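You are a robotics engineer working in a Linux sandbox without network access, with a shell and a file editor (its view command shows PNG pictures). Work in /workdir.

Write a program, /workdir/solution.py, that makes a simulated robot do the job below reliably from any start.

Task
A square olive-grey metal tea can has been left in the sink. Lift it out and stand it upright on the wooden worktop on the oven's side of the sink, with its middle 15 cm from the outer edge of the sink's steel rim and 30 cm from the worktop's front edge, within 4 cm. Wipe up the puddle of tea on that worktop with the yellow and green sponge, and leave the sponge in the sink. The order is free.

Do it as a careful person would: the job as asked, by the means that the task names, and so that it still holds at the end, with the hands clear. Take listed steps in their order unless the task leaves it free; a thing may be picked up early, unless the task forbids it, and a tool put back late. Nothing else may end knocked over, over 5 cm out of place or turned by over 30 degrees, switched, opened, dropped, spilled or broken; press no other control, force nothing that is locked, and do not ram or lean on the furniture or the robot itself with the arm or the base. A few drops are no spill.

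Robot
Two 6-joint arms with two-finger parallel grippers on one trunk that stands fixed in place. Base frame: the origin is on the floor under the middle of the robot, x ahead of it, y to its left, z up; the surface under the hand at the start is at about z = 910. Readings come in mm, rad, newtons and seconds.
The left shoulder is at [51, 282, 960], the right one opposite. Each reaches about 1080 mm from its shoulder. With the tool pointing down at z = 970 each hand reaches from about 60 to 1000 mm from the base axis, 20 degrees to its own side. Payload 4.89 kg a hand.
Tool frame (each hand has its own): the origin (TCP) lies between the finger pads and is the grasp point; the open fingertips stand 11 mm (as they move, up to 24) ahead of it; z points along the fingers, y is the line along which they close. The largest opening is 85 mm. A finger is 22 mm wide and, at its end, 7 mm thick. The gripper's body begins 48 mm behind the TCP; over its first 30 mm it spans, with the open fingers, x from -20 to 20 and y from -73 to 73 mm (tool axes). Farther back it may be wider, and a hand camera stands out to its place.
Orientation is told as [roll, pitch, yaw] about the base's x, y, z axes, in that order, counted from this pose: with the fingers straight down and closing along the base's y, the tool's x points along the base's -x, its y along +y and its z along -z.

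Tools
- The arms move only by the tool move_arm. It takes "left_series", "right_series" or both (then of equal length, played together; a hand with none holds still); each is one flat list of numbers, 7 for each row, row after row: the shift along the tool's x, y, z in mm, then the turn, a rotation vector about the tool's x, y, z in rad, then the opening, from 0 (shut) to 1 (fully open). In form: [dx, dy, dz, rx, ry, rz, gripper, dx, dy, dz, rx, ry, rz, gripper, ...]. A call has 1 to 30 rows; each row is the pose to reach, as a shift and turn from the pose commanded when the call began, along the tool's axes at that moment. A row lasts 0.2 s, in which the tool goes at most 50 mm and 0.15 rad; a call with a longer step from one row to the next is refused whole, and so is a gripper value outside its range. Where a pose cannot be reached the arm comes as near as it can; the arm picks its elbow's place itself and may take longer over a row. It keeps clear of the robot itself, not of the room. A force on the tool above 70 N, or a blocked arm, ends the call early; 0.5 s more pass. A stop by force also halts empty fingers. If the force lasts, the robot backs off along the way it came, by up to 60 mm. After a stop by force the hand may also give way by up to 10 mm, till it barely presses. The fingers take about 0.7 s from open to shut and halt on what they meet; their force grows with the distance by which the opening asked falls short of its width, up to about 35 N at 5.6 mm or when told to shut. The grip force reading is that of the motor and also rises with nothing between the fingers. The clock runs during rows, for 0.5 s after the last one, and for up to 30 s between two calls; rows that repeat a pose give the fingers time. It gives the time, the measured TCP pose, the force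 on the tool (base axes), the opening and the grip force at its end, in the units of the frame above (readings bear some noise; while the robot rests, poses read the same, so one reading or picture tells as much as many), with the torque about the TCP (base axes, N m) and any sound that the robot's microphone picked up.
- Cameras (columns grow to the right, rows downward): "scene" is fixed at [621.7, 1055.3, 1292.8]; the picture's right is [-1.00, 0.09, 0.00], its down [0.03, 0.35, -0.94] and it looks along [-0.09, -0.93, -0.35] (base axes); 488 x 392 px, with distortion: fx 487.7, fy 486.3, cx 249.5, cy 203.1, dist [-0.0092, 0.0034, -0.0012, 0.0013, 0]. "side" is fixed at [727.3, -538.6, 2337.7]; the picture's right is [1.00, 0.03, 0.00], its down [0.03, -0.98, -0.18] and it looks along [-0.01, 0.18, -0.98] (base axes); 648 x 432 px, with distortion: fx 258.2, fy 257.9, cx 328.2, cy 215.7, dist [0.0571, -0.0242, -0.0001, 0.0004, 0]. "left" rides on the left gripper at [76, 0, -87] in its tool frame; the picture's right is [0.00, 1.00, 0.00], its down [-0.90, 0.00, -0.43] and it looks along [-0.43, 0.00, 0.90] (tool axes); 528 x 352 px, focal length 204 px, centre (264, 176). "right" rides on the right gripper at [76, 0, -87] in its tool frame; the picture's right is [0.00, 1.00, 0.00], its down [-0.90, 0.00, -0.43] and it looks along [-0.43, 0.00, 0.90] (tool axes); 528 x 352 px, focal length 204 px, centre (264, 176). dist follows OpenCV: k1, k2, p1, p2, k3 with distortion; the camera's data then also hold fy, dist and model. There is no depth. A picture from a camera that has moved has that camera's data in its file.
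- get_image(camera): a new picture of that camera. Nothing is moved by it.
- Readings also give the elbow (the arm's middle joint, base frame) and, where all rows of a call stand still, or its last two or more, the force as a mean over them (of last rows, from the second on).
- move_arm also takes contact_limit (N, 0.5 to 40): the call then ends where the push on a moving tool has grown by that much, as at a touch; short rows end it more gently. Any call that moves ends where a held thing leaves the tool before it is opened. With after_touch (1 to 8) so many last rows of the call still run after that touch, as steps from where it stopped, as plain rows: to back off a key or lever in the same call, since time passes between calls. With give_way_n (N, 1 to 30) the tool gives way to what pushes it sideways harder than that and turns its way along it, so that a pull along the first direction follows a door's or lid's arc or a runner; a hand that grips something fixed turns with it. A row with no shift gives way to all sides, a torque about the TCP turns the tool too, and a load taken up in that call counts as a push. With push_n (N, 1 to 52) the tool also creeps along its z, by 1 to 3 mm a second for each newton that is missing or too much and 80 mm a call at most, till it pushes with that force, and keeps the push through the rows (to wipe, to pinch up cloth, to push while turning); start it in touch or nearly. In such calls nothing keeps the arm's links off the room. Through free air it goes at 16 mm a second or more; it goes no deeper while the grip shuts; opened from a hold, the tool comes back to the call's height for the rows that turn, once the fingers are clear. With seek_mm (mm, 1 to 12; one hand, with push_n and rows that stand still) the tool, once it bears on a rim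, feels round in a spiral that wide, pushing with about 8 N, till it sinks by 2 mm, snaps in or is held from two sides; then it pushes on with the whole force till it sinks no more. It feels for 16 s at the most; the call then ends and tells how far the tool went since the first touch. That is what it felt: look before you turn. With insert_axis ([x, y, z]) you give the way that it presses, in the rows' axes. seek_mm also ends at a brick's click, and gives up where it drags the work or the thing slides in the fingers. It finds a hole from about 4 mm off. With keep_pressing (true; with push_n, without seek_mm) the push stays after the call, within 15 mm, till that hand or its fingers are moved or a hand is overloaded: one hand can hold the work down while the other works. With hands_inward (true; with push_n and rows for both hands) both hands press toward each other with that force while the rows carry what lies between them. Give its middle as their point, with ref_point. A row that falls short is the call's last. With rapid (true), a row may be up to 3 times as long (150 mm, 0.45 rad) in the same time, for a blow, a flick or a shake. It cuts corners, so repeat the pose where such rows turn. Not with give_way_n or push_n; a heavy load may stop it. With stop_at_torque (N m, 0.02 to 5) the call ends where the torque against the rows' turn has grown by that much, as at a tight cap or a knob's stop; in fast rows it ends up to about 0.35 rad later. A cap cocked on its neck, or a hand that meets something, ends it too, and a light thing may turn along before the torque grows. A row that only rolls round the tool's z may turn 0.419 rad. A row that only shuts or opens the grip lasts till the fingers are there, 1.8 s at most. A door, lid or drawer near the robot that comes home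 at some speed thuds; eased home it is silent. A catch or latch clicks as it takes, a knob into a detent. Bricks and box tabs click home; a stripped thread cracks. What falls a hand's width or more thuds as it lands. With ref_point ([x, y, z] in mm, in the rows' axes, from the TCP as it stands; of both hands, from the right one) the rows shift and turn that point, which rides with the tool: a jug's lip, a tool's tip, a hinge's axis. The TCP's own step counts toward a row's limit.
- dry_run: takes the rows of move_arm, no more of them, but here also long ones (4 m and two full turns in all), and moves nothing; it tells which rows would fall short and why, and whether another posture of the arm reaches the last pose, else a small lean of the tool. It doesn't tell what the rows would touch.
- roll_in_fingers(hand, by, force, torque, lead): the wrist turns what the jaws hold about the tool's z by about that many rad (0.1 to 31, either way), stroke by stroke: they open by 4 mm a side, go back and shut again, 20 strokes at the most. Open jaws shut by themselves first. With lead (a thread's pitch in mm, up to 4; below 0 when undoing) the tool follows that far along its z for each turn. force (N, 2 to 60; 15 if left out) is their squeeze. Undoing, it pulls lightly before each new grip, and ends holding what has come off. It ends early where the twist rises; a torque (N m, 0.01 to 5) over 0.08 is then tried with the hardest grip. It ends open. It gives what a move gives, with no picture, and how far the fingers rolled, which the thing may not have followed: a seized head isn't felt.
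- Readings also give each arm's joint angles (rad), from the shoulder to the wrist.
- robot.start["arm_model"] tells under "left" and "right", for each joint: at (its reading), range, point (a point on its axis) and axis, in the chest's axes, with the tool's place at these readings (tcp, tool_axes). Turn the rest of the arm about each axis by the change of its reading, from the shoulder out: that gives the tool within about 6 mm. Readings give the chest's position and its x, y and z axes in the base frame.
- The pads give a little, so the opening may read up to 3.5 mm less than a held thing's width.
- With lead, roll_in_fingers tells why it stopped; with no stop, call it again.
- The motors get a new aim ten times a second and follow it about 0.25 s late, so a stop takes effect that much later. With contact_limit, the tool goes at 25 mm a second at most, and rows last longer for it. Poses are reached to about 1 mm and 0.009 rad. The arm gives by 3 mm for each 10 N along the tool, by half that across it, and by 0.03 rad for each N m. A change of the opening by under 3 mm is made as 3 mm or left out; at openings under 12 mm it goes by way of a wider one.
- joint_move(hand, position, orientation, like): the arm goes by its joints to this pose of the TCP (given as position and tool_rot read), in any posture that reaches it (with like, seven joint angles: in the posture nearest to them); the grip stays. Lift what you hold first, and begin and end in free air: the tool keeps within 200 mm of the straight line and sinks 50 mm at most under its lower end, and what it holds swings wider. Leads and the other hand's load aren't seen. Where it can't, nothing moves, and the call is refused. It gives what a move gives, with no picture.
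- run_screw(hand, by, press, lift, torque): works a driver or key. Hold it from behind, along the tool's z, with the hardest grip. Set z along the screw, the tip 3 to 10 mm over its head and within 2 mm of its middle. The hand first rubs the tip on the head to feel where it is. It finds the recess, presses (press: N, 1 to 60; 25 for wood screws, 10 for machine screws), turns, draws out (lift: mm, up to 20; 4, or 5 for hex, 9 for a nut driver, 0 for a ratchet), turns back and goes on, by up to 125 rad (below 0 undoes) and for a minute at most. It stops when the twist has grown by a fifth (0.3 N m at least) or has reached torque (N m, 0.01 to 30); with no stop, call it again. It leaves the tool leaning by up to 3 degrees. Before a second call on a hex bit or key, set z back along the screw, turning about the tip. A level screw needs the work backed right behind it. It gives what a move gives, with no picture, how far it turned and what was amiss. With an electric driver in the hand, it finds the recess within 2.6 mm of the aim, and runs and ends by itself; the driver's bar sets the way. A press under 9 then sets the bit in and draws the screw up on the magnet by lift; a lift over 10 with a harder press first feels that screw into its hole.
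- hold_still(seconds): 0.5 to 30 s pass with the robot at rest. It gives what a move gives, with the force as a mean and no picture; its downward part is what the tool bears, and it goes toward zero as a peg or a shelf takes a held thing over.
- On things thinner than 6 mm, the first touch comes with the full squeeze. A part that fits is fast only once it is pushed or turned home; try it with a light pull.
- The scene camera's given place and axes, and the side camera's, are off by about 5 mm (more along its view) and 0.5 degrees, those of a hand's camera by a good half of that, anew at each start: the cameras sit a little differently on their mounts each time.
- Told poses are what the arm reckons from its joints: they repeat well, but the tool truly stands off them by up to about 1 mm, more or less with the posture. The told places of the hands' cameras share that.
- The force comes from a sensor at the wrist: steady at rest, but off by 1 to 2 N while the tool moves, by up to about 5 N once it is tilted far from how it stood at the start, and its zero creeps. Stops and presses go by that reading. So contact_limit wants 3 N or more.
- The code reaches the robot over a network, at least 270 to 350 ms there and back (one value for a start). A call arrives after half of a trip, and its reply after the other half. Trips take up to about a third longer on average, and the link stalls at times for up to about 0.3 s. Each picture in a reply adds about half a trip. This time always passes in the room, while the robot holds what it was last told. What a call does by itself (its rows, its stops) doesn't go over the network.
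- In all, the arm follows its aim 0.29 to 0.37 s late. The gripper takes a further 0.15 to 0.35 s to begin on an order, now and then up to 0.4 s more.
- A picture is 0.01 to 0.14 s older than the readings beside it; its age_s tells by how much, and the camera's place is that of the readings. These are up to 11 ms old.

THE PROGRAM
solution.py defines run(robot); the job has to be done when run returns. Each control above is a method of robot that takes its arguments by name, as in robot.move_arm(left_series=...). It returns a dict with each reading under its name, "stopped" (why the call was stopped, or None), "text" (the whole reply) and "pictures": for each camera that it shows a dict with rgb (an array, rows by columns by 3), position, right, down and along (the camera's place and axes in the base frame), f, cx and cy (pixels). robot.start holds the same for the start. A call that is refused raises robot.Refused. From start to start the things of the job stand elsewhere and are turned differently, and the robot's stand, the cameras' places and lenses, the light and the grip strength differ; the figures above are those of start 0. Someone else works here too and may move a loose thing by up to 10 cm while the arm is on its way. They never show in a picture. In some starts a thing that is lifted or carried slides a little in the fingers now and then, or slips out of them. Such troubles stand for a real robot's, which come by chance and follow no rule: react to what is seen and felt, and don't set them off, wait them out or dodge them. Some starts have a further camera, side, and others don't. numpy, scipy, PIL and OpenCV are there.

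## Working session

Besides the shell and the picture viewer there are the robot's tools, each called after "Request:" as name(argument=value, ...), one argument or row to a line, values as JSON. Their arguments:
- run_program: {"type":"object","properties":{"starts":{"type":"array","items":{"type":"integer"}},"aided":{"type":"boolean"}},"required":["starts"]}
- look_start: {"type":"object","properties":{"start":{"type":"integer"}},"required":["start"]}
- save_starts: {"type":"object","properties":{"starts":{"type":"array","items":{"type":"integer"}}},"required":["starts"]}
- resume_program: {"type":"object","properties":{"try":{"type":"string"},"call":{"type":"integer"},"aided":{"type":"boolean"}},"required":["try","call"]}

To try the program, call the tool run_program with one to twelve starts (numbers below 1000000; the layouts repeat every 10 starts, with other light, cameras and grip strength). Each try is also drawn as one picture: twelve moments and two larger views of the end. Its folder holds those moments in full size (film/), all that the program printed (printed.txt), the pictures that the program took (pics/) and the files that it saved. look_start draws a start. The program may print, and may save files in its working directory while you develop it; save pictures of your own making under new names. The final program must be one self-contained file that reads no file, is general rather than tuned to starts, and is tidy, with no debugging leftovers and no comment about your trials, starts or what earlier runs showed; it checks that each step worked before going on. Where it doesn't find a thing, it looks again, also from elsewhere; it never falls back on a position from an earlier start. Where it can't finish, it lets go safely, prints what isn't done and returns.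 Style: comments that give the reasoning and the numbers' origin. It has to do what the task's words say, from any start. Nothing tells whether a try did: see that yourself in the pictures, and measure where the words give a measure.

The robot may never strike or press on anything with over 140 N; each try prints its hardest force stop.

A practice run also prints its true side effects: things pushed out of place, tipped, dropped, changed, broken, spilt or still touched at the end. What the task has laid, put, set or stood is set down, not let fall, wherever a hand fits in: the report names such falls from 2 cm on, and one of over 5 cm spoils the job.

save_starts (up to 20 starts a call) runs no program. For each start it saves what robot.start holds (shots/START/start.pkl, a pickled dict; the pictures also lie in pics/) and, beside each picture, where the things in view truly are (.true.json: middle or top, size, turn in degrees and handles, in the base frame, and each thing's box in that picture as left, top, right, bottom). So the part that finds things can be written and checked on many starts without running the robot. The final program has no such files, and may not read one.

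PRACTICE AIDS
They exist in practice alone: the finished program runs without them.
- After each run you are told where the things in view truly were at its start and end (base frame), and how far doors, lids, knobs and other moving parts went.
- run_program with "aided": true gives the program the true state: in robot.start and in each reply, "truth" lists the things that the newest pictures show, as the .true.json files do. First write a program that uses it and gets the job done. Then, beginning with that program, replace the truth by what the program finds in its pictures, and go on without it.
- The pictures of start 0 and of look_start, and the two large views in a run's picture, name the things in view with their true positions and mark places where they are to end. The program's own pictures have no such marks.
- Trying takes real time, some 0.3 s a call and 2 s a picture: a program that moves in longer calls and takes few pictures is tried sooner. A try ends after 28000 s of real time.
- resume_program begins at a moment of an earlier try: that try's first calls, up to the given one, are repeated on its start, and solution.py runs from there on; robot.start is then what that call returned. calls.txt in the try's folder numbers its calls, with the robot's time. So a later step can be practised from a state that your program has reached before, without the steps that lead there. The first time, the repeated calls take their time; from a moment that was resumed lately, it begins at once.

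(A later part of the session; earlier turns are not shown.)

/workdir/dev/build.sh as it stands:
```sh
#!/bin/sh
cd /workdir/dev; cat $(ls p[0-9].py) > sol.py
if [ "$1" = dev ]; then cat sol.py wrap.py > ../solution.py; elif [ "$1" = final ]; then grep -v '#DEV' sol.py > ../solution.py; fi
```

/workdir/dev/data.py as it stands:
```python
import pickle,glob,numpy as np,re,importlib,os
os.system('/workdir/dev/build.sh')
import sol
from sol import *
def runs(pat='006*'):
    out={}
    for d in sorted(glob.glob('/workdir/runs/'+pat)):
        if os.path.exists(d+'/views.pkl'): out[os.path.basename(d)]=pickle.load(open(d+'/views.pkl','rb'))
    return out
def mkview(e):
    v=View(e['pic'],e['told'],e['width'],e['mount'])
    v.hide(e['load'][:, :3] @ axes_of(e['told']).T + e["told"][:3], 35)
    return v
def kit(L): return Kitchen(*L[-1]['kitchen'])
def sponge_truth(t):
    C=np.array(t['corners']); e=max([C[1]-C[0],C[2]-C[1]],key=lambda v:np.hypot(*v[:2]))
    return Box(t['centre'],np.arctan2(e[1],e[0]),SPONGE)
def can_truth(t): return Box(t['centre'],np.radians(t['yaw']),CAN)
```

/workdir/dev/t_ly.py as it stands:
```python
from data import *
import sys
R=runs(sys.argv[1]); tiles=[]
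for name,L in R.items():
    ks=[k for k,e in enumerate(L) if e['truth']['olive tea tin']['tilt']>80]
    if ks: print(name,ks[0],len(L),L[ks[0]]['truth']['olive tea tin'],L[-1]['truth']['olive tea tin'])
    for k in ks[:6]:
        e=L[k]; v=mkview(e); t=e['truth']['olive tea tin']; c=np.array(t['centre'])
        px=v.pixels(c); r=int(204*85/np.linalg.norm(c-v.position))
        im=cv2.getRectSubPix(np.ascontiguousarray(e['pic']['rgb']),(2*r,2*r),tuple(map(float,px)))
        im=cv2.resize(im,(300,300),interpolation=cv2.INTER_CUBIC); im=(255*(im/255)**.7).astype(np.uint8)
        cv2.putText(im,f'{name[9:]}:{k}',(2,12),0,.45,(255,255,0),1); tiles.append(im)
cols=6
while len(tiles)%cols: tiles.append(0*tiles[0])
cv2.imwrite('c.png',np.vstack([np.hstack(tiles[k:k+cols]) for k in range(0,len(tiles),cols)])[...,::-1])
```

Request:
run_program(
  starts=[0,1,2,4,6,8],
  aided=true,
)

```text
start 0: the program ran to its end; ended at 185 s after 75 calls; force stops 0; side effects: none; picture: runs/012_start0/film.png
truly, at the start (base frame, mm): olive tea tin middle [578.0, 302.0, 787.0], turned 177.0 degrees; right kitchen unit worktop top [638.0, -547.0, 910.0], turned -90.0 degrees; sponge middle [624.0, -180.0, 926.0]; sink bowl inside top [643.0, 350.0, 740.0], turned -90.0 degrees; tap spout middle [800.0, 350.0, 1182.0], turned to 0.0 degrees (shut 0.0, open 60.0); tap lever middle [878.0, 290.0, 982.0], turned to -0.0 degrees (shut 0.0, open 40.0)
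truly, at the end (base frame, mm): olive tea tin middle [629.0, -70.0, 957.0], turned -180.0 degrees; right kitchen unit worktop top [638.0, -547.0, 910.0], turned -90.0 degrees; sponge middle [736.0, 229.0, 756.0]; sink bowl inside top [643.0, 350.0, 740.0], turned -90.0 degrees; oven temperature dial middle [315.0, -485.0, 806.0], turned to 0.0 degrees (shut 0.0, open 260.0); tea towel middle [500.0, -682.0, 913.0], its own corners [[667.0, -796.0, 911.0], [665.0, -791.0, 913.0], [658.0, -792.0, 914.0], [654.0, -792.0, 916.0]], 26% lying open; bar of soap middle [510.0, 760.0, 925.0], turned 100.0 degrees
truly, parts that move: tap spout turns from 0 (shut) to 60 (open) degrees: 0 at the start, 0 to 0 on the way, 0 at the end; tap lever turns from 0 (shut) to 40 (open) degrees: -0 at the start, -0 to -0 on the way, -0 at the end; oven mode dial turns from 0 (shut) to 270 (open) degrees: 0 at the start, 0 to 0 on the way, 0 at the end; oven door turns from 0 (shut) to 88 (open) degrees: -0 at the start, -0 to -0 on the way, -0 at the end; oven temperature dial turns from 0 (shut) to 260 (open) degrees: 0 at the start, 0 to 0 on the way, 0 at the end
DROP at [ -16. -339. 1026.] -> [ -45. -265.  960.] {'tilt': 0}
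Trouble: the left hand has lost what it held
The job is done.
calls 75 t 185.3 cpu 28 wipes 1 goal [628. -70. 910.] sinkq 0.29

start 1: the program ran to its end; ended at 207 s after 89 calls; force stops 0; side effects: none; picture: runs/012_start1/film.png
truly, at the start (base frame, mm): olive tea tin middle [636.0, 400.0, 787.0], turned 111.0 degrees; right kitchen unit worktop top [688.0, -547.0, 910.0], turned -90.0 degrees; sponge middle [660.0, -503.0, 926.0]; sink bowl inside top [693.0, 350.0, 740.0], turned -90.0 degrees; tap spout middle [850.0, 350.0, 1182.0], turned to 0.0 degrees (shut 0.0, open 60.0); tea towel middle [550.0, -681.0, 913.0], its own corners [[717.0, -795.0, 911.0], [715.0, -791.0, 913.0], [709.0, -792.0, 914.0], [704.0, -792.0, 916.0]], 26% lying open; oven mode dial middle [365.0, -145.0, 806.0], turned to 0.0 degrees (shut 0.0, open 270.0); tap lever middle [928.0, 291.0, 982.0], turned to -0.0 degrees (shut 0.0, open 40.0)
truly, at the end (base frame, mm): olive tea tin middle [680.0, -69.0, 957.0], turned 45.0 degrees; right kitchen unit worktop top [688.0, -547.0, 910.0], turned -90.0 degrees; sponge middle [632.0, 234.0, 756.0]; sink bowl inside top [693.0, 350.0, 740.0], turned -90.0 degrees; oven temperature dial middle [365.0, -485.0, 806.0], turned to 0.0 degrees (shut 0.0, open 260.0); tea towel middle [550.0, -681.0, 913.0], its own corners [[717.0, -795.0, 911.0], [715.0, -791.0, 913.0], [709.0, -792.0, 914.0], [704.0, -792.0, 916.0]], 26% lying open
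truly, parts that move: tap spout turns from 0 (shut) to 60 (open) degrees: 0 at the start, 0 to 0 on the way, 0 at the end; oven mode dial turns from 0 (shut) to 270 (open) degrees: 0 at the start, 0 to 0 on the way, 0 at the end; tap lever turns from 0 (shut) to 40 (open) degrees: -0 at the start, -0 to -0 on the way, -0 at the end; oven door turns from 0 (shut) to 88 (open) degrees: -0 at the start, -0 to -0 on the way, -0 at the end; oven temperature dial turns from 0 (shut) to 260 (open) degrees: 0 at the start, 0 to 0 on the way, 0 at the end
DROP at [ -39. -197. 1023.] -> [  69. -122.  779.] {'tilt': 89}
Trouble: the left hand has lost what it held
The job is done.
calls 89 t 207.2 cpu 27 wipes 1 goal [680. -68. 910.] sinkq 0.29

start 2: the program ran to its end; ended at 256 s after 101 calls; force stops 0; side effects: none; picture: runs/012_start2/film.png
truly, at the start (base frame, mm): olive tea tin middle [606.0, 409.0, 787.0], turned 140.0 degrees; right kitchen unit worktop top [688.0, -547.0, 910.0], turned -90.0 degrees; sponge middle [757.0, -268.0, 926.0]; sink bowl inside top [693.0, 350.0, 740.0], turned -90.0 degrees; tap spout middle [850.0, 350.0, 1182.0], turned to 0.0 degrees (shut 0.0, open 60.0); oven mode dial middle [365.0, -145.0, 806.0], turned to 0.0 degrees (shut 0.0, open 270.0)
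truly, at the end (base frame, mm): olive tea tin middle [679.0, -72.0, 957.0], turned -134.0 degrees; right kitchen unit worktop top [688.0, -547.0, 910.0], turned -90.0 degrees; sponge middle [599.0, 229.0, 756.0]; sink bowl inside top [693.0, 350.0, 740.0], turned -90.0 degrees; oven temperature dial middle [365.0, -485.0, 806.0], turned to 0.0 degrees (shut 0.0, open 260.0); tea towel middle [550.0, -682.0, 913.0], its own corners [[717.0, -796.0, 911.0], [715.0, -791.0, 913.0], [708.0, -792.0, 914.0], [704.0, -792.0, 916.0]], 26% lying open
truly, parts that move: tap spout turns from 0 (shut) to 60 (open) degrees: 0 at the start, 0 to 0 on the way, 0 at the end; oven mode dial turns from 0 (shut) to 270 (open) degrees: 0 at the start, 0 to 0 on the way, 0 at the end; oven temperature dial turns from 0 (shut) to 260 (open) degrees: 0 at the start, 0 to 0 on the way, 0 at the end; tap lever turns from 0 (shut) to 40 (open) degrees: -0 at the start, -0 to -0 on the way, -0 at the end
DROP at [ -61. -139.  987.] -> [ 55. -27. 778.] {'tilt': 89}
Trouble: the left hand has lost what it held
The can is 35 mm from where it was expected.
The job is done.
calls 101 t 255.9 cpu 34 wipes 1 goal [678. -72. 910.] sinkq 0.28

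start 4: the program ran to its end; ended at 186 s after 76 calls; force stops 0; side effects: none; picture: runs/012_start4/film.png
truly, at the start (base frame, mm): olive tea tin middle [669.0, 419.0, 787.0], turned 26.0 degrees; right kitchen unit worktop top [688.0, -497.0, 910.0], turned -90.0 degrees; sponge middle [444.0, -363.0, 926.0]; sink bowl inside top [693.0, 400.0, 740.0], turned -90.0 degrees; tap spout middle [850.0, 400.0, 1182.0], turned to 0.0 degrees (shut 0.0, open 60.0); oven mode dial middle [365.0, -95.0, 806.0], turned to 0.0 degrees (shut 0.0, open 270.0)
truly, at the end (base frame, mm): olive tea tin middle [679.0, -23.0, 957.0], turned 46.0 degrees; right kitchen unit worktop top [688.0, -497.0, 910.0], turned -90.0 degrees; sponge middle [810.0, 282.0, 756.0]; sink bowl inside top [693.0, 400.0, 740.0], turned -90.0 degrees; oven temperature dial middle [365.0, -435.0, 806.0], turned to 0.0 degrees (shut 0.0, open 260.0); tea towel middle [550.0, -632.0, 913.0], its own corners [[717.0, -746.0, 911.0], [715.0, -741.0, 913.0], [708.0, -742.0, 914.0], [704.0, -742.0, 916.0]], 26% lying open
truly, parts that move: tap spout turns from 0 (shut) to 60 (open) degrees: 0 at the start, 0 to 0 on the way, 0 at the end; oven mode dial turns from 0 (shut) to 270 (open) degrees: 0 at the start, 0 to 0 on the way, 0 at the end; oven temperature dial turns from 0 (shut) to 260 (open) degrees: 0 at the start, 0 to 0 on the way, 0 at the end; tap lever turns from 0 (shut) to 40 (open) degrees: -0 at the start, -0 to -0 on the way, -0 at the end; oven door turns from 0 (shut) to 88 (open) degrees: -0 at the start, -0 to -0 on the way, -0 at the end
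DROP at [ -14. -139.  998.] -> [  60. -154.  787.] {'tilt': 0}
Trouble: the left hand has lost what it held
The job is done.
calls 76 t 186.3 cpu 29 wipes 1 goal [678. -23. 910.] sinkq 0.27

start 6: the program ran to its end; ended at 498 s after 210 calls; force stops 0; side effects: olive tin tipped; olive tin was dropped, not set down; picture: runs/012_start6/film.png
truly, at the start (base frame, mm): olive tea tin middle [844.0, 227.0, 787.0], turned 47.0 degrees; right kitchen unit worktop top [738.0, -547.0, 910.0], turned -90.0 degrees; sponge middle [816.0, -351.0, 926.0]; sink bowl inside top [743.0, 350.0, 740.0], turned -90.0 degrees; tap spout middle [900.0, 350.0, 1182.0], turned to 0.0 degrees (shut 0.0, open 60.0); oven mode dial middle [415.0, -145.0, 806.0], turned to 0.0 degrees (shut 0.0, open 270.0)
truly, at the end (base frame, mm): olive tea tin middle [735.0, 197.0, 791.0], turned -33.0 degrees; right kitchen unit worktop top [738.0, -547.0, 910.0], turned -90.0 degrees; sponge middle [649.0, 233.0, 756.0]; sink bowl inside top [743.0, 350.0, 740.0], turned -90.0 degrees; oven temperature dial middle [415.0, -485.0, 806.0], turned to 0.0 degrees (shut 0.0, open 260.0)
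truly, parts that move: tap spout turns from 0 (shut) to 60 (open) degrees: 0 at the start, 0 to 0 on the way, 0 at the end; oven mode dial turns from 0 (shut) to 270 (open) degrees: 0 at the start, 0 to 0 on the way, 0 at the end; oven temperature dial turns from 0 (shut) to 260 (open) degrees: 0 at the start, 0 to 0 on the way, 0 at the end; tap lever turns from 0 (shut) to 40 (open) degrees: -0 at the start, -0 to -0 on the way, -0 at the end; oven door turns from 0 (shut) to 88 (open) degrees: -0 at the start, -0 to -0 on the way, -0 at the end
The can is 62 mm from where it was expected.
DROP at [  19. -182. 1057.] -> [  -6. -156.  791.] {'tilt': 89}
Trouble: the left hand has lost what it held
Trouble: the can isn't where it was
Trouble: the can isn't where it was
Trouble: the can isn't where it was
The can is 34 mm from where it was expected.
The can is 56 mm from where it was expected.
The can is 44 mm from where it was expected.
The can is 43 mm from where it was expected.
Trouble: the can seems to be elsewhere at each look
Trouble: the can isn't where it was
Trouble: the can isn't where it was
The can is 45 mm from where it was expected.
The can is 157 mm from where it was expected.
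The can is 159 mm from where it was expected.
Trouble: the can isn't where it was
Trouble: the can isn't where it was
The can is 75 mm from where it was expected.
Trouble: the can isn't where it was
Trouble: the can isn't where it was
Trouble: the can isn't where it was
Trouble: the can isn't where it was
The can is 72 mm from where it was expected.
Trouble: the can isn't where it was
Trouble: the can isn't where it was
Not done: standing the can in its place.
calls 210 t 498.2 cpu 107 wipes 1 goal [730. -67. 910.] sinkq 0.25

start 8: the program ran to its end; ended at 336 s after 143 calls; force stops 0; side effects: olive tin tipped; olive tin was dropped, not set down; picture: runs/012_start8/film.png
truly, at the start (base frame, mm): olive tea tin middle [616.0, -238.0, 787.0], turned 11.0 degrees; right kitchen unit worktop top [738.0, -1197.0, 910.0], turned -90.0 degrees; sponge middle [731.0, -1050.0, 926.0]; sink bowl inside top [743.0, -300.0, 740.0], turned -90.0 degrees; bar of soap middle [610.0, 110.0, 925.0], turned 100.0 degrees; kettle switch middle [673.0, 293.0, 948.0], turned to 0.0 degrees (shut 0.0, open 14.0); oven mode dial middle [415.0, -795.0, 806.0], turned to 0.0 degrees (shut 0.0, open 270.0)
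truly, at the end (base frame, mm): olive tea tin middle [631.0, -349.0, 778.0], turned 14.0 degrees; right kitchen unit worktop top [738.0, -1197.0, 910.0], turned -90.0 degrees; sponge middle [833.0, -220.0, 756.0]; sink bowl inside top [743.0, -300.0, 740.0], turned -90.0 degrees; mug middle [570.0, 470.0, 957.0], turned 90.0 degrees
truly, parts that move: kettle switch turns from 0 (shut) to 14 (open) degrees: 0 at the start, 0 to 0 on the way, 0 at the end; oven mode dial turns from 0 (shut) to 270 (open) degrees: 0 at the start, 0 to 0 on the way, 0 at the end; tap spout turns from 0 (shut) to 60 (open) degrees: 0 at the start, 0 to 0 on the way, 0 at the end; tap lever turns from 0 (shut) to 40 (open) degrees: -0 at the start, -0 to -0 on the way, -0 at the end; oven temperature dial turns from 0 (shut) to 260 (open) degrees: 0 at the start, 0 to 0 on the way, 0 at the end; oven door turns from 0 (shut) to 88 (open) degrees: -0 at the start, -0 to -0 on the way, -0 at the end; left kitchen unit sink cupboard door turns from 0 (shut) to 94 (open) degrees: 0 at the start, 0 to 0 on the way, 0 at the end
DROP at [ -85. -145.  956.] -> [-114.  -49.  778.] {'tilt': 89}
Trouble: the right hand has lost what it held
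Trouble: neither hand can get at the can
Trouble: neither hand can get at the can
Trouble: neither hand can get at the can
Trouble: neither hand can get at the can
Trouble: neither hand can get at the can
Trouble: neither hand can get at the can
Trouble: neither hand can get at the can
Trouble: neither hand can get at the can
Trouble: neither hand can get at the can
Trouble: neither hand can get at the can
Trouble: neither hand can get at the can
Trouble: neither hand can get at the can
Trouble: neither hand can get at the can
Trouble: neither hand can get at the can
Not done: standing the can in its place.
calls 143 t 335.4 cpu 66 wipes 1 goal [ 731. -720.  910.] sinkq 0.36
```

```bash
cd /workdir/dev && python t_ly.py '012_start[68]' | cut -c1-200; grep SIGHT ../runs/012_start6/log.txt | sed -n '6,16p'
```

```text
012_start6 11 73 {'name': 'olive tea tin', 'centre': [735.0, 197.0, 791.0], 'size': [78.0, 78.0, 95.0], 'yaw': -33.0, 'tilt': 89, 'foot_top_z': [738.0, 844.0]} {'name': 'olive tea tin', 'centre': [735
012_start8 10 46 {'name': 'olive tea tin', 'centre': [631.0, -349.0, 778.0], 'size': [78.0, 78.0, 95.0], 'yaw': 14.0, 'tilt': 89, 'foot_top_z': [738.0, 818.0]} {'name': 'olive tea tin', 'centre': [631
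SIGHT can q0.49 ([838.9, 291.3, 787.5], 46, 0) view 10
SIGHT can q0.28 None view 12
SIGHT can q0.38 ([581.6, -593.8, 949.0], 179, 90) view 16
SIGHT can q0.30 None view 17
SIGHT can q0.39 ([509.3, -731.3, 949.0], 180, 90) view 19
SIGHT can q0.24 None view 20
SIGHT can q0.38 ([468.8, -618.0, 949.0], 177, 90) view 22
SIGHT can q0.20 None view 23
SIGHT can q0.37 ([487.2, -656.6, 949.0], 1, 90) view 25
SIGHT can q0.43 ([541.7, -657.6, 957.5], -1, 0) view 26
SIGHT can q0.44 ([486.2, -657.8, 957.5], 0, 0) view 27
```

View /workdir/dev/c.png

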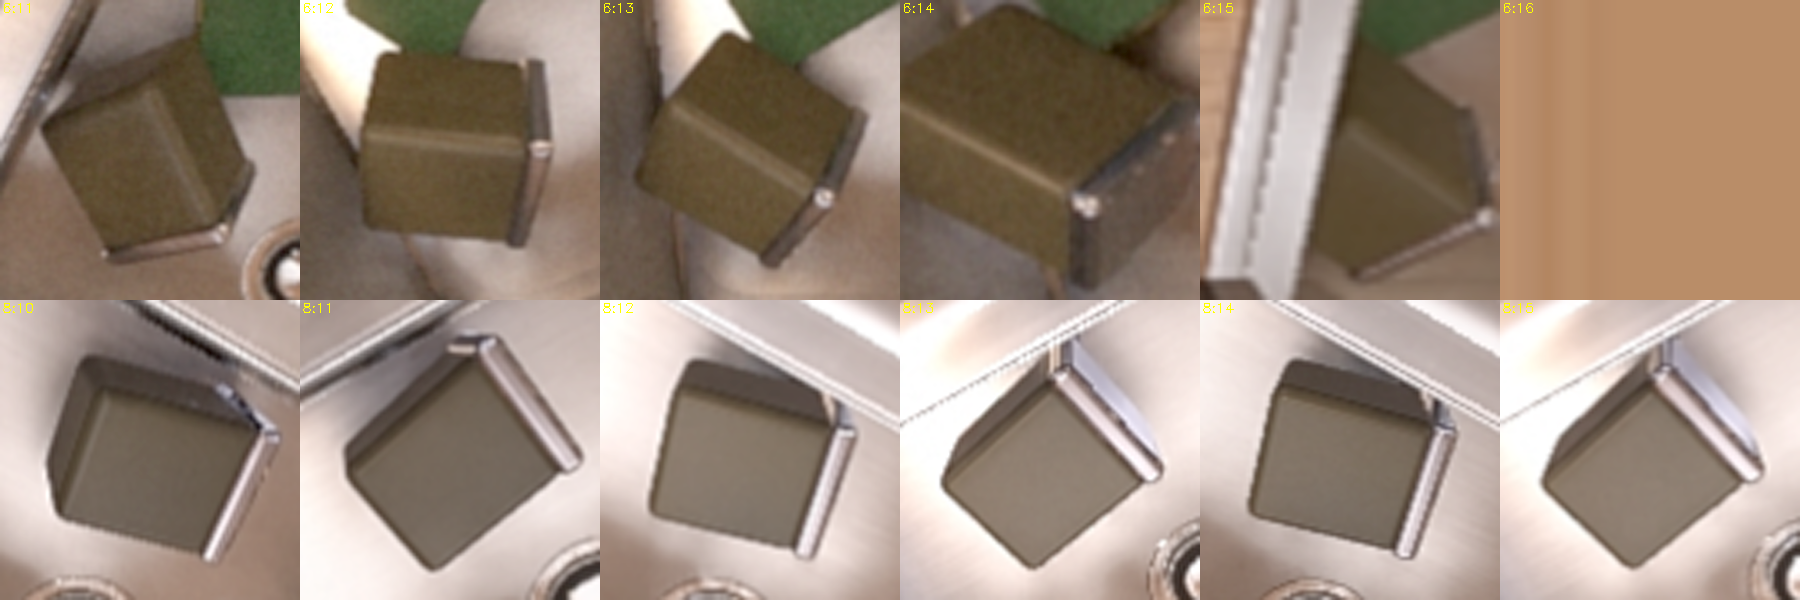

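```bash
cd /workdir/dev && ./build.sh dev; grep -n -B7 "left the tool" ../runs/011_start8/log.txt | cut -c1-170 | tail -24
```

```text
(no output)
```

Request:
run_program(
  starts=[80,81,82,83,84,85,86,87,88,89,90,91],
)

```text
start 80: the program ran to its end; ended at 154 s after 60 calls; force stops 0; side effects: none; picture: runs/013_start80/film.png
truly, at the start (base frame, mm): olive tea tin middle [578.0, 302.0, 787.0], turned 177.0 degrees; right kitchen unit worktop top [638.0, -547.0, 910.0], turned -90.0 degrees; sponge middle [624.0, -180.0, 926.0]; sink bowl inside top [643.0, 350.0, 740.0], turned -90.0 degrees; tap spout middle [800.0, 350.0, 1182.0], turned to 0.0 degrees (shut 0.0, open 60.0); oven mode dial middle [315.0, -145.0, 806.0], turned to 0.0 degrees (shut 0.0, open 270.0)
truly, at the end (base frame, mm): olive tea tin middle [632.0, -69.0, 957.0], turned 179.0 degrees; right kitchen unit worktop top [638.0, -547.0, 910.0], turned -90.0 degrees; sponge middle [737.0, 228.0, 756.0]; sink bowl inside top [643.0, 350.0, 740.0], turned -90.0 degrees; oven temperature dial middle [315.0, -485.0, 806.0], turned to 0.0 degrees (shut 0.0, open 260.0); tea towel middle [500.0, -682.0, 913.0], its own corners [[667.0, -796.0, 911.0], [665.0, -791.0, 913.0], [658.0, -792.0, 914.0], [654.0, -792.0, 916.0]], 26% lying open
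truly, parts that move: tap spout turns from 0 (shut) to 60 (open) degrees: 0 at the start, 0 to 0 on the way, 0 at the end; oven mode dial turns from 0 (shut) to 270 (open) degrees: 0 at the start, 0 to 0 on the way, 0 at the end; oven temperature dial turns from 0 (shut) to 260 (open) degrees: 0 at the start, 0 to 0 on the way, 0 at the end; tap lever turns from 0 (shut) to 40 (open) degrees: -0 at the start, -0 to -0 on the way, -0 at the end; oven door turns from 0 (shut) to 88 (open) degrees: -0 at the start, -0 to -0 on the way, -0 at the end; right kitchen unit sink cupboard door turns from 0 (shut) to 94 (open) degrees: 0 at the start, 0 to 0 on the way, 0 at the end
The job is done.
calls 60 t 153.9 cpu 22 wipes 1 goal [631. -72. 910.] sinkq 0.29

start 81: the program ran to its end; ended at 145 s after 61 calls; force stops 0; side effects: none; picture: runs/013_start81/film.png
truly, at the start (base frame, mm): olive tea tin middle [636.0, 400.0, 787.0], turned 111.0 degrees; right kitchen unit worktop top [688.0, -547.0, 910.0], turned -90.0 degrees; sponge middle [660.0, -503.0, 926.0]; sink bowl inside top [693.0, 350.0, 740.0], turned -90.0 degrees; tap spout middle [850.0, 350.0, 1182.0], turned to 0.0 degrees (shut 0.0, open 60.0); oven mode dial middle [365.0, -145.0, 806.0], turned to 0.0 degrees (shut 0.0, open 270.0)
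truly, at the end (base frame, mm): olive tea tin middle [681.0, -69.0, 957.0], turned 105.0 degrees; right kitchen unit worktop top [688.0, -547.0, 910.0], turned -90.0 degrees; sponge middle [630.0, 230.0, 756.0]; sink bowl inside top [693.0, 350.0, 740.0], turned -90.0 degrees; oven temperature dial middle [365.0, -485.0, 806.0], turned to 0.0 degrees (shut 0.0, open 260.0); tea towel middle [550.0, -682.0, 913.0], its own corners [[717.0, -796.0, 911.0], [715.0, -791.0, 913.0], [708.0, -792.0, 914.0], [704.0, -792.0, 916.0]], 26% lying open
truly, parts that move: tap spout turns from 0 (shut) to 60 (open) degrees: 0 at the start, 0 to 0 on the way, 0 at the end; oven mode dial turns from 0 (shut) to 270 (open) degrees: 0 at the start, 0 to 0 on the way, 0 at the end; oven temperature dial turns from 0 (shut) to 260 (open) degrees: 0 at the start, 0 to 0 on the way, 0 at the end; tap lever turns from 0 (shut) to 40 (open) degrees: -0 at the start, -0 to -0 on the way, -0 at the end; oven door turns from 0 (shut) to 88 (open) degrees: -0 at the start, -0 to -0 on the way, -0 at the end; right kitchen unit sink cupboard door turns from 0 (shut) to 94 (open) degrees: 0 at the start, 0 to 0 on the way, 0 at the end
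The job is done.
calls 61 t 144.9 cpu 20 wipes 1 goal [678. -70. 910.] sinkq 0.28

start 82: the program ran to its end; ended at 154 s after 58 calls; force stops 0; side effects: none; picture: runs/013_start82/film.png
truly, at the start (base frame, mm): olive tea tin middle [606.0, 409.0, 787.0], turned 140.0 degrees; right kitchen unit worktop top [688.0, -547.0, 910.0], turned -90.0 degrees; sponge middle [757.0, -268.0, 926.0]; sink bowl inside top [693.0, 350.0, 740.0], turned -90.0 degrees; oven mode dial middle [365.0, -145.0, 806.0], turned to 0.0 degrees (shut 0.0, open 270.0); tap spout middle [850.0, 350.0, 1182.0], turned to 0.0 degrees (shut 0.0, open 60.0)
truly, at the end (base frame, mm): olive tea tin middle [678.0, -67.0, 957.0], turned 121.0 degrees; right kitchen unit worktop top [688.0, -547.0, 910.0], turned -90.0 degrees; sponge middle [662.0, 232.0, 756.0]; sink bowl inside top [693.0, 350.0, 740.0], turned -90.0 degrees; oven temperature dial middle [365.0, -485.0, 806.0], turned to 0.0 degrees (shut 0.0, open 260.0); tea towel middle [550.0, -682.0, 913.0], its own corners [[717.0, -796.0, 911.0], [715.0, -791.0, 913.0], [708.0, -792.0, 914.0], [704.0, -792.0, 916.0]], 26% lying open
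truly, parts that move: oven mode dial turns from 0 (shut) to 270 (open) degrees: 0 at the start, 0 to 0 on the way, 0 at the end; tap spout turns from 0 (shut) to 60 (open) degrees: 0 at the start, 0 to 0 on the way, 0 at the end; oven temperature dial turns from 0 (shut) to 260 (open) degrees: 0 at the start, 0 to 0 on the way, 0 at the end; tap lever turns from 0 (shut) to 40 (open) degrees: -0 at the start, -0 to -0 on the way, -0 at the end; oven door turns from 0 (shut) to 88 (open) degrees: -0 at the start, -0 to -0 on the way, -0 at the end; right kitchen unit sink cupboard door turns from 0 (shut) to 94 (open) degrees: 0 at the start, 0 to 0 on the way, 0 at the end; left kitchen unit sink cupboard door turns from 0 (shut) to 94 (open) degrees: 0 at the start, 0 to 0 on the way, 0 at the end
The job is done.
calls 58 t 154.1 cpu 21 wipes 1 goal [678. -68. 910.] sinkq 0.28

start 83: the program ran to its end; ended at 188 s after 73 calls; force stops 0; side effects: none; picture: runs/013_start83/film.png
truly, at the start (base frame, mm): olive tea tin middle [632.0, 286.0, 787.0], turned 116.0 degrees; right kitchen unit worktop top [688.0, -447.0, 910.0], turned -90.0 degrees; sponge middle [617.0, -351.0, 926.0]; sink bowl inside top [693.0, 450.0, 740.0], turned -90.0 degrees; tap spout middle [850.0, 450.0, 1182.0], turned to 0.0 degrees (shut 0.0, open 60.0); tea towel middle [550.0, -582.0, 913.0], its own corners [[717.0, -696.0, 911.0], [715.0, -691.0, 913.0], [708.0, -692.0, 914.0], [704.0, -692.0, 916.0]], 26% lying open; oven mode dial middle [365.0, -45.0, 806.0], turned to 0.0 degrees (shut 0.0, open 270.0)
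truly, at the end (base frame, mm): olive tea tin middle [676.0, 34.0, 957.0], turned 120.0 degrees; right kitchen unit worktop top [688.0, -447.0, 910.0], turned -90.0 degrees; sponge middle [634.0, 530.0, 756.0]; sink bowl inside top [693.0, 450.0, 740.0], turned -90.0 degrees; tea towel middle [550.0, -582.0, 913.0], its own corners [[717.0, -696.0, 911.0], [715.0, -691.0, 913.0], [708.0, -692.0, 914.0], [704.0, -692.0, 916.0]], 26% lying open; oven temperature dial middle [365.0, -385.0, 806.0], turned to 0.0 degrees (shut 0.0, open 260.0)
truly, parts that move: tap spout turns from 0 (shut) to 60 (open) degrees: 0 at the start, 0 to 0 on the way, 0 at the end; oven mode dial turns from 0 (shut) to 270 (open) degrees: 0 at the start, 0 to 0 on the way, 0 at the end; tap lever turns from 0 (shut) to 40 (open) degrees: -0 at the start, -0 to -0 on the way, -0 at the end; oven door turns from 0 (shut) to 88 (open) degrees: -0 at the start, -0 to -0 on the way, -0 at the end; oven temperature dial turns from 0 (shut) to 260 (open) degrees: 0 at the start, 0 to 0 on the way, 0 at the end
The job is done.
calls 73 t 188.0 cpu 27 wipes 1 goal [678.  30. 910.] sinkq 0.29

start 84: the program ran to its end; ended at 155 s after 61 calls; force stops 0; side effects: none; picture: runs/013_start84/film.png
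truly, at the start (base frame, mm): olive tea tin middle [669.0, 419.0, 787.0], turned 26.0 degrees; right kitchen unit worktop top [688.0, -497.0, 910.0], turned -90.0 degrees; sponge middle [444.0, -363.0, 926.0]; sink bowl inside top [693.0, 400.0, 740.0], turned -90.0 degrees; tap spout middle [850.0, 400.0, 1182.0], turned to 0.0 degrees (shut 0.0, open 60.0); tap lever middle [928.0, 340.0, 982.0], turned to -0.0 degrees (shut 0.0, open 40.0); oven mode dial middle [365.0, -95.0, 806.0], turned to 0.0 degrees (shut 0.0, open 270.0)
truly, at the end (base frame, mm): olive tea tin middle [681.0, -19.0, 957.0], turned 30.0 degrees; right kitchen unit worktop top [688.0, -497.0, 910.0], turned -90.0 degrees; sponge middle [785.0, 277.0, 756.0]; sink bowl inside top [693.0, 400.0, 740.0], turned -90.0 degrees; oven temperature dial middle [365.0, -435.0, 806.0], turned to 0.0 degrees (shut 0.0, open 260.0); tea towel middle [550.0, -632.0, 913.0], its own corners [[717.0, -746.0, 911.0], [715.0, -741.0, 913.0], [708.0, -742.0, 914.0], [704.0, -742.0, 916.0]], 26% lying open
truly, parts that move: tap spout turns from 0 (shut) to 60 (open) degrees: 0 at the start, 0 to 0 on the way, 0 at the end; tap lever turns from 0 (shut) to 40 (open) degrees: -0 at the start, -0 to -0 on the way, -0 at the end; oven mode dial turns from 0 (shut) to 270 (open) degrees: 0 at the start, 0 to 0 on the way, 0 at the end; oven temperature dial turns from 0 (shut) to 260 (open) degrees: 0 at the start, 0 to 0 on the way, 0 at the end; oven door turns from 0 (shut) to 88 (open) degrees: -0 at the start, -0 to -0 on the way, -0 at the end
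The job is done.
calls 61 t 154.9 cpu 22 wipes 1 goal [680. -20. 910.] sinkq 0.33

start 85: the program ran to its end; ended at 159 s after 62 calls; force stops 0; side effects: none; picture: runs/013_start85/film.png
truly, at the start (base frame, mm): olive tea tin middle [612.0, 251.0, 787.0], turned 105.0 degrees; right kitchen unit worktop top [688.0, -497.0, 910.0], turned -90.0 degrees; sponge middle [800.0, -153.0, 926.0]; sink bowl inside top [693.0, 400.0, 740.0], turned -90.0 degrees; oven mode dial middle [365.0, -95.0, 806.0], turned to 0.0 degrees (shut 0.0, open 270.0); tap spout middle [850.0, 400.0, 1182.0], turned to 0.0 degrees (shut 0.0, open 60.0)
truly, at the end (base frame, mm): olive tea tin middle [680.0, -23.0, 957.0], turned 104.0 degrees; right kitchen unit worktop top [688.0, -497.0, 910.0], turned -90.0 degrees; sponge middle [781.0, 279.0, 756.0]; sink bowl inside top [693.0, 400.0, 740.0], turned -90.0 degrees; oven temperature dial middle [365.0, -435.0, 806.0], turned to 0.0 degrees (shut 0.0, open 260.0); tea towel middle [550.0, -632.0, 913.0], its own corners [[717.0, -746.0, 911.0], [715.0, -741.0, 913.0], [708.0, -742.0, 914.0], [704.0, -742.0, 916.0]], 26% lying open
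truly, parts that move: oven mode dial turns from 0 (shut) to 270 (open) degrees: 0 at the start, 0 to 0 on the way, 0 at the end; tap spout turns from 0 (shut) to 60 (open) degrees: 0 at the start, 0 to 0 on the way, 0 at the end; oven temperature dial turns from 0 (shut) to 260 (open) degrees: 0 at the start, 0 to 0 on the way, 0 at the end; tap lever turns from 0 (shut) to 40 (open) degrees: -0 at the start, -0 to -0 on the way, -0 at the end; oven door turns from 0 (shut) to 88 (open) degrees: -0 at the start, -0 to -0 on the way, -0 at the end; right kitchen unit sink cupboard door turns from 0 (shut) to 94 (open) degrees: 0 at the start, 0 to 0 on the way, 0 at the end
The job is done.
calls 62 t 159.2 cpu 25 wipes 1 goal [678. -19. 910.] sinkq 0.25

start 86: the program ran to its end; ended at 177 s after 70 calls; force stops 0; side effects: none; picture: runs/013_start86/film.png
truly, at the start (base frame, mm): olive tea tin middle [844.0, 227.0, 787.0], turned 47.0 degrees; right kitchen unit worktop top [738.0, -547.0, 910.0], turned -90.0 degrees; sponge middle [816.0, -351.0, 926.0]; sink bowl inside top [743.0, 350.0, 740.0], turned -90.0 degrees; tap spout middle [900.0, 350.0, 1182.0], turned to 0.0 degrees (shut 0.0, open 60.0); oven mode dial middle [415.0, -145.0, 806.0], turned to 0.0 degrees (shut 0.0, open 270.0)
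truly, at the end (base frame, mm): olive tea tin middle [731.0, -69.0, 957.0], turned 45.0 degrees; right kitchen unit worktop top [738.0, -547.0, 910.0], turned -90.0 degrees; sponge middle [652.0, 229.0, 756.0]; sink bowl inside top [743.0, 350.0, 740.0], turned -90.0 degrees; oven temperature dial middle [415.0, -485.0, 806.0], turned to 0.0 degrees (shut 0.0, open 260.0)
truly, parts that move: tap spout turns from 0 (shut) to 60 (open) degrees: 0 at the start, 0 to 0 on the way, 0 at the end; oven mode dial turns from 0 (shut) to 270 (open) degrees: 0 at the start, 0 to 0 on the way, 0 at the end; oven temperature dial turns from 0 (shut) to 260 (open) degrees: 0 at the start, 0 to 0 on the way, 0 at the end; tap lever turns from 0 (shut) to 40 (open) degrees: -0 at the start, -0 to -0 on the way, -0 at the end; oven door turns from 0 (shut) to 88 (open) degrees: -0 at the start, -0 to -0 on the way, -0 at the end
The can is 183 mm from where it was expected.
Trouble: neither hand can get at the can
The job is done.
calls 70 t 176.5 cpu 24 wipes 1 goal [729. -71. 910.] sinkq 0.27

start 87: the program ran to its end; ended at 165 s after 64 calls; force stops 0; side effects: none; picture: runs/013_start87/film.png
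truly, at the start (base frame, mm): olive tea tin middle [685.0, 298.0, 787.0], turned -74.0 degrees; right kitchen unit worktop top [638.0, -597.0, 910.0], turned -90.0 degrees; sponge middle [593.0, -551.0, 926.0]; sink bowl inside top [643.0, 300.0, 740.0], turned -90.0 degrees; tap spout middle [800.0, 300.0, 1182.0], turned to 0.0 degrees (shut 0.0, open 60.0); tap lever middle [878.0, 241.0, 982.0], turned to -0.0 degrees (shut 0.0, open 40.0); tea towel middle [500.0, -731.0, 913.0], its own corners [[667.0, -846.0, 911.0], [665.0, -841.0, 913.0], [659.0, -842.0, 914.0], [654.0, -842.0, 916.0]], 26% lying open
truly, at the end (base frame, mm): olive tea tin middle [629.0, -122.0, 957.0], turned -75.0 degrees; right kitchen unit worktop top [638.0, -597.0, 910.0], turned -90.0 degrees; sponge middle [584.0, 180.0, 756.0]; sink bowl inside top [643.0, 300.0, 740.0], turned -90.0 degrees; oven temperature dial middle [315.0, -535.0, 806.0], turned to 0.0 degrees (shut 0.0, open 260.0); bar of soap middle [510.0, 710.0, 925.0], turned 100.0 degrees; tea towel middle [500.0, -731.0, 913.0], its own corners [[667.0, -846.0, 911.0], [665.0, -841.0, 913.0], [659.0, -842.0, 914.0], [654.0, -842.0, 916.0]], 26% lying open
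truly, parts that move: tap spout turns from 0 (shut) to 60 (open) degrees: 0 at the start, 0 to 0 on the way, 0 at the end; tap lever turns from 0 (shut) to 40 (open) degrees: -0 at the start, -0 to -0 on the way, -0 at the end; oven temperature dial turns from 0 (shut) to 260 (open) degrees: 0 at the start, 0 to 0 on the way, 0 at the end; oven mode dial turns from 0 (shut) to 270 (open) degrees: 0 at the start, 0 to 0 on the way, 0 at the end; oven door turns from 0 (shut) to 88 (open) degrees: -0 at the start, -0 to -0 on the way, -0 at the end; right kitchen unit sink cupboard door turns from 0 (shut) to 94 (open) degrees: 0 at the start, 0 to 0 on the way, 0 at the end
The can is 63 mm from where it was expected.
The job is done.
calls 64 t 164.4 cpu 22 wipes 1 goal [ 629. -119.  910.] sinkq 0.27

start 88: the program ran to its end; ended at 142 s after 58 calls; force stops 0; side effects: none; picture: runs/013_start88/film.png
truly, at the start (base frame, mm): olive tea tin middle [616.0, -238.0, 787.0], turned 11.0 degrees; right kitchen unit worktop top [738.0, -1197.0, 910.0], turned -90.0 degrees; sponge middle [731.0, -1050.0, 926.0]; sink bowl inside top [743.0, -300.0, 740.0], turned -90.0 degrees; bar of soap middle [610.0, 110.0, 925.0], turned 100.0 degrees; oven mode dial middle [415.0, -795.0, 806.0], turned to 0.0 degrees (shut 0.0, open 270.0)
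truly, at the end (base frame, mm): olive tea tin middle [729.0, -723.0, 957.0], turned 15.0 degrees; right kitchen unit worktop top [738.0, -1197.0, 910.0], turned -90.0 degrees; sponge middle [834.0, -224.0, 756.0]; sink bowl inside top [743.0, -300.0, 740.0], turned -90.0 degrees; mug middle [570.0, 470.0, 957.0], turned 90.0 degrees
truly, parts that move: oven mode dial turns from 0 (shut) to 270 (open) degrees: 0 at the start, 0 to 0 on the way, 0 at the end; tap spout turns from 0 (shut) to 60 (open) degrees: 0 at the start, 0 to 0 on the way, 0 at the end; tap lever turns from 0 (shut) to 40 (open) degrees: -0 at the start, -0 to -0 on the way, -0 at the end; oven temperature dial turns from 0 (shut) to 260 (open) degrees: 0 at the start, 0 to 0 on the way, 0 at the end; oven door turns from 0 (shut) to 88 (open) degrees: -0 at the start, -0 to -0 on the way, -0 at the end; left kitchen unit sink cupboard door turns from 0 (shut) to 94 (open) degrees: 0 at the start, 0 to 0 on the way, 0 at the end
The job is done.
calls 58 t 141.9 cpu 19 wipes 1 goal [ 728. -722.  910.] sinkq 0.27

start 89: the program ran to its end; ended at 160 s after 62 calls; force stops 0; side effects: none; picture: runs/013_start89/film.png
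truly, at the start (base frame, mm): olive tea tin middle [862.0, 268.0, 787.0], turned -40.0 degrees; right kitchen unit worktop top [738.0, -597.0, 910.0], turned -90.0 degrees; sponge middle [589.0, -426.0, 926.0]; sink bowl inside top [743.0, 300.0, 740.0], turned -90.0 degrees; tap spout middle [900.0, 300.0, 1182.0], turned to 0.0 degrees (shut 0.0, open 60.0); oven mode dial middle [415.0, -195.0, 806.0], turned to 0.0 degrees (shut 0.0, open 270.0); oven temperature dial middle [415.0, -535.0, 806.0], turned to 0.0 degrees (shut 0.0, open 260.0)
truly, at the end (base frame, mm): olive tea tin middle [731.0, -119.0, 957.0], turned -60.0 degrees; right kitchen unit worktop top [738.0, -597.0, 910.0], turned -90.0 degrees; sponge middle [651.0, 180.0, 756.0]; sink bowl inside top [743.0, 300.0, 740.0], turned -90.0 degrees; oven temperature dial middle [415.0, -535.0, 806.0], turned to 0.0 degrees (shut 0.0, open 260.0)
truly, parts that move: tap spout turns from 0 (shut) to 60 (open) degrees: 0 at the start, 0 to 0 on the way, 0 at the end; oven mode dial turns from 0 (shut) to 270 (open) degrees: 0 at the start, 0 to 0 on the way, 0 at the end; oven temperature dial turns from 0 (shut) to 260 (open) degrees: 0 at the start, 0 to 0 on the way, 0 at the end; tap lever turns from 0 (shut) to 40 (open) degrees: -0 at the start, -0 to -0 on the way, -0 at the end; oven door turns from 0 (shut) to 88 (open) degrees: -0 at the start, -0 to -0 on the way, -0 at the end
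The job is done.
calls 62 t 160.3 cpu 20 wipes 1 goal [ 729. -120.  910.] sinkq 0.26

start 90: the program ran to its end; ended at 190 s after 75 calls; force stops 0; side effects: none; picture: runs/013_start90/film.png
truly, at the start (base frame, mm): olive tea tin middle [578.0, 302.0, 787.0], turned 177.0 degrees; right kitchen unit worktop top [638.0, -547.0, 910.0], turned -90.0 degrees; sponge middle [624.0, -180.0, 926.0]; sink bowl inside top [643.0, 350.0, 740.0], turned -90.0 degrees; tap spout middle [800.0, 350.0, 1182.0], turned to 0.0 degrees (shut 0.0, open 60.0); tap lever middle [878.0, 290.0, 982.0], turned to -0.0 degrees (shut 0.0, open 40.0); oven mode dial middle [315.0, -145.0, 806.0], turned to 0.0 degrees (shut 0.0, open 270.0)
truly, at the end (base frame, mm): olive tea tin middle [630.0, -68.0, 957.0], turned 165.0 degrees; right kitchen unit worktop top [638.0, -547.0, 910.0], turned -90.0 degrees; sponge middle [702.0, 231.0, 756.0]; sink bowl inside top [643.0, 350.0, 740.0], turned -90.0 degrees; oven temperature dial middle [315.0, -485.0, 806.0], turned to 0.0 degrees (shut 0.0, open 260.0); tea towel middle [500.0, -682.0, 913.0], its own corners [[667.0, -796.0, 911.0], [665.0, -791.0, 913.0], [658.0, -792.0, 914.0], [654.0, -792.0, 916.0]], 26% lying open; bar of soap middle [510.0, 760.0, 925.0], turned 100.0 degrees
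truly, parts that move: tap spout turns from 0 (shut) to 60 (open) degrees: 0 at the start, 0 to 0 on the way, 0 at the end; tap lever turns from 0 (shut) to 40 (open) degrees: -0 at the start, -0 to -0 on the way, -0 at the end; oven mode dial turns from 0 (shut) to 270 (open) degrees: 0 at the start, 0 to 0 on the way, 0 at the end; oven temperature dial turns from 0 (shut) to 260 (open) degrees: 0 at the start, 0 to 0 on the way, 0 at the end; oven door turns from 0 (shut) to 88 (open) degrees: -0 at the start, -0 to -0 on the way, -0 at the end; right kitchen unit sink cupboard door turns from 0 (shut) to 94 (open) degrees: 0 at the start, 0 to 0 on the way, 0 at the end
Trouble: the left hand has lost what it held
The job is done.
calls 75 t 189.4 cpu 26 wipes 1 goal [629. -68. 910.] sinkq 0.27

start 91: the program ran to its end; ended at 152 s after 60 calls; force stops 0; side effects: none; picture: runs/013_start91/film.png
truly, at the start (base frame, mm): olive tea tin middle [636.0, 400.0, 787.0], turned 111.0 degrees; right kitchen unit worktop top [688.0, -547.0, 910.0], turned -90.0 degrees; sponge middle [660.0, -503.0, 926.0]; sink bowl inside top [693.0, 350.0, 740.0], turned -90.0 degrees; tap spout middle [850.0, 350.0, 1182.0], turned to 0.0 degrees (shut 0.0, open 60.0); oven mode dial middle [365.0, -145.0, 806.0], turned to 0.0 degrees (shut 0.0, open 270.0)
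truly, at the end (base frame, mm): olive tea tin middle [681.0, -68.0, 957.0], turned 105.0 degrees; right kitchen unit worktop top [688.0, -547.0, 910.0], turned -90.0 degrees; sponge middle [636.0, 232.0, 756.0]; sink bowl inside top [693.0, 350.0, 740.0], turned -90.0 degrees; oven temperature dial middle [365.0, -485.0, 806.0], turned to 0.0 degrees (shut 0.0, open 260.0); tea towel middle [550.0, -682.0, 913.0], its own corners [[717.0, -796.0, 911.0], [715.0, -791.0, 913.0], [708.0, -792.0, 914.0], [704.0, -792.0, 916.0]], 26% lying open
truly, parts that move: tap spout turns from 0 (shut) to 60 (open) degrees: 0 at the start, 0 to 0 on the way, 0 at the end; oven mode dial turns from 0 (shut) to 270 (open) degrees: 0 at the start, 0 to 0 on the way, 0 at the end; oven temperature dial turns from 0 (shut) to 260 (open) degrees: 0 at the start, 0 to 0 on the way, 0 at the end; tap lever turns from 0 (shut) to 40 (open) degrees: -0 at the start, -0 to -0 on the way, -0 at the end
The job is done.
calls 60 t 151.4 cpu 19 wipes 1 goal [681. -68. 910.] sinkq 0.32
```

```bash
cd /workdir/runs; grep -B4 -A8 "lost what" 013_start90/log.txt | cut -c1-170; echo; grep -A1 -B1 "SIGHT can" 013_start86/log.txt | grep -v get_image | cut -c1-150; grep -B3 "lost what" 011_start8/log.txt | cut -c1-170 | tail -5; for f in 01[03]*/log.txt; do echo -n "$(basename $(dirname $f)) "; grep "changed by as much" $f | awk '{printf "%s ", $7}'; echo; done
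```

```text
  #42 t109.8 left 5r [579.4, 300.4, 852.4] [0.002, -0.003, 1.524] F [-0.1, 0.4, -1.4] w 77.5 37.7  
  #43 t113.0 left 11r [619.0, 160.8, 1032.7] [0.002, 0.004, 1.541] F [-0.5, 0.6, -2.0] w 77.5 38.0  
  #44 t116.4 left 11r [628.1, -65.6, 1024.1] [0.002, -0.007, 1.569] F [-0.4, -0.1, 0.2] w 62.4 0.5 stopped in row 11 (left hand): the held thing left the tool; the comman
  #45 t118.2 left 0r [628.2, -65.4, 1024.1] [0.002, -0.007, 1.569] F [-0.9, 0.2, -0.2] w 62.4 0.0  
Trouble: the left hand has lost what it held
  #46 t120.0 left 1r [628.2, -65.4, 1024.1] [0.002, -0.007, 1.569] F [-0.7, 0.0, -0.2] w 85.2 0.0  
  #47 t122.2 left 6r [628.4, -66.0, 1088.9] [0.002, -0.007, 1.569] F [-0.6, 0.3, -0.7] w 85.2 0.0  
  #48 t126.9 left 19r [299.9, 480.2, 1199.4] [-0.006, 0.0, -0.002] F [-0.5, 0.2, 0.1] w 85.2 0.0  
  #49 t130.9 right 15r [584.1, -88.5, 1220.1] [0.0, 0.004, 0.492] F [0.2, -0.5, 0.1] w 85.2 0.0  
  #50 get_image {'camera': 'right'}
  #51 t134.5 right 10r [583.8, -41.1, 1220.8] [0.0, -0.002, -0.499] F [0.3, -0.1, 0.2] w 85.2 0.2  
  #52 get_image {'camera': 'right'}
SIGHT can q0.53 ([625.1, -30.2, 957.5], 82, 0) view 11

SIGHT can q0.52 ([844.0, 229.5, 787.5], 50, 0) view 3
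  #7 t22.8 left 14r [299.9, 478.6, 1199.8] [0.0, -0.002, 0.0] F [0.5, -0.1, -0.3] w 85.2 0.0  
--
SIGHT can q0.40 ([810.1, 336.9, 779.0], 320, 90) view 9
The can is 183 mm from where it was expected.
--
SIGHT can q0.51 ([854.1, 294.7, 787.5], 50, 0) view 11
  #45 t119.0 left 7r [708.2, 331.9, 959.5] [-0.003, -0.389, 0.187] F [0.1, 0.7, -1.7] w 85.2 0.0  
--
SIGHT can q0.51 ([851.1, 293.5, 787.5], 47, 0) view 12
  #48 t124.2 left 3r [834.3, 275.1, 856.7] [0.005, -0.522, 0.824] F [1.1, 0.8, -2.4] w 85.2 0.1  
--
SIGHT can q0.49 ([731.3, -69.4, 957.5], 44, 0) view 13
  #59 t150.0 left 7r [695.3, 109.2, 1103.7] [-0.002, -0.526, 0.789] F [1.3, 0.3, -2.3] w 85.2 0.0  
--
SIGHT can q0.62 ([732.4, -67.5, 957.5], 44, 0) view 17
SIGHT sponge q0.63 ([651.3, 227.9, 756.0], 120, 0) view 17
--
  #66 t142.5 right 11r [631.6, -392.5, 813.2] [0.003, 0.527, -0.206] F [1.3, 0.2, 0.9] w 85.3 0.2  
  #67 t144.2 right 1r [632.4, -392.7, 814.5] [0.0, 0.511, -0.208] F [0.9, 1.1, 6.2] w 77.9 28.7  
  #68 t146.2 right 5r [631.5, -393.0, 852.8] [0.003, 0.52, -0.208] F [1.1, 0.6, -0.1] w 78.3 1.7  
Trouble: the right hand has lost what it held
010_start70 943.1] 773.8] 983.1] 
010_start71 942.7] 773.2] 984.2] 
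010_start72 943.6] 773.1] 983.3] 
010_start73 943.9] 944.4] 772.6] 983.3] 
010_start74 943.6] 772.9] 987.6] 
010_start75 943.0] 773.2] 986.1] 
010_start76 944.3] 773.9] 984.7] 
010_start77 944.1] 773.3] 983.3] 
010_start78 942.8] 772.8] 983.8] 
010_start79 943.0] 772.7] 985.0] 
013_start80 943.8] 773.8] 983.4] 
013_start81 943.4] 773.4] 1002.7] 1002.7] 
013_start82 944.2] 773.7] 984.0] 
013_start83 943.3] 943.7] 774.5] 1017.3] 1017.3] 
013_start84 944.5] 773.1] 983.4] 
013_start85 942.9] 773.0] 983.3] 
013_start86 944.0] 773.3] 988.2] 
013_start87 943.3] 774.0] 986.2] 
013_start88 941.6] 772.8] 983.0] 
013_start89 942.9] 773.7] 984.9] 
013_start90 943.2] 772.5] 983.5] 
013_start91 942.4] 773.0] 983.6] 
```

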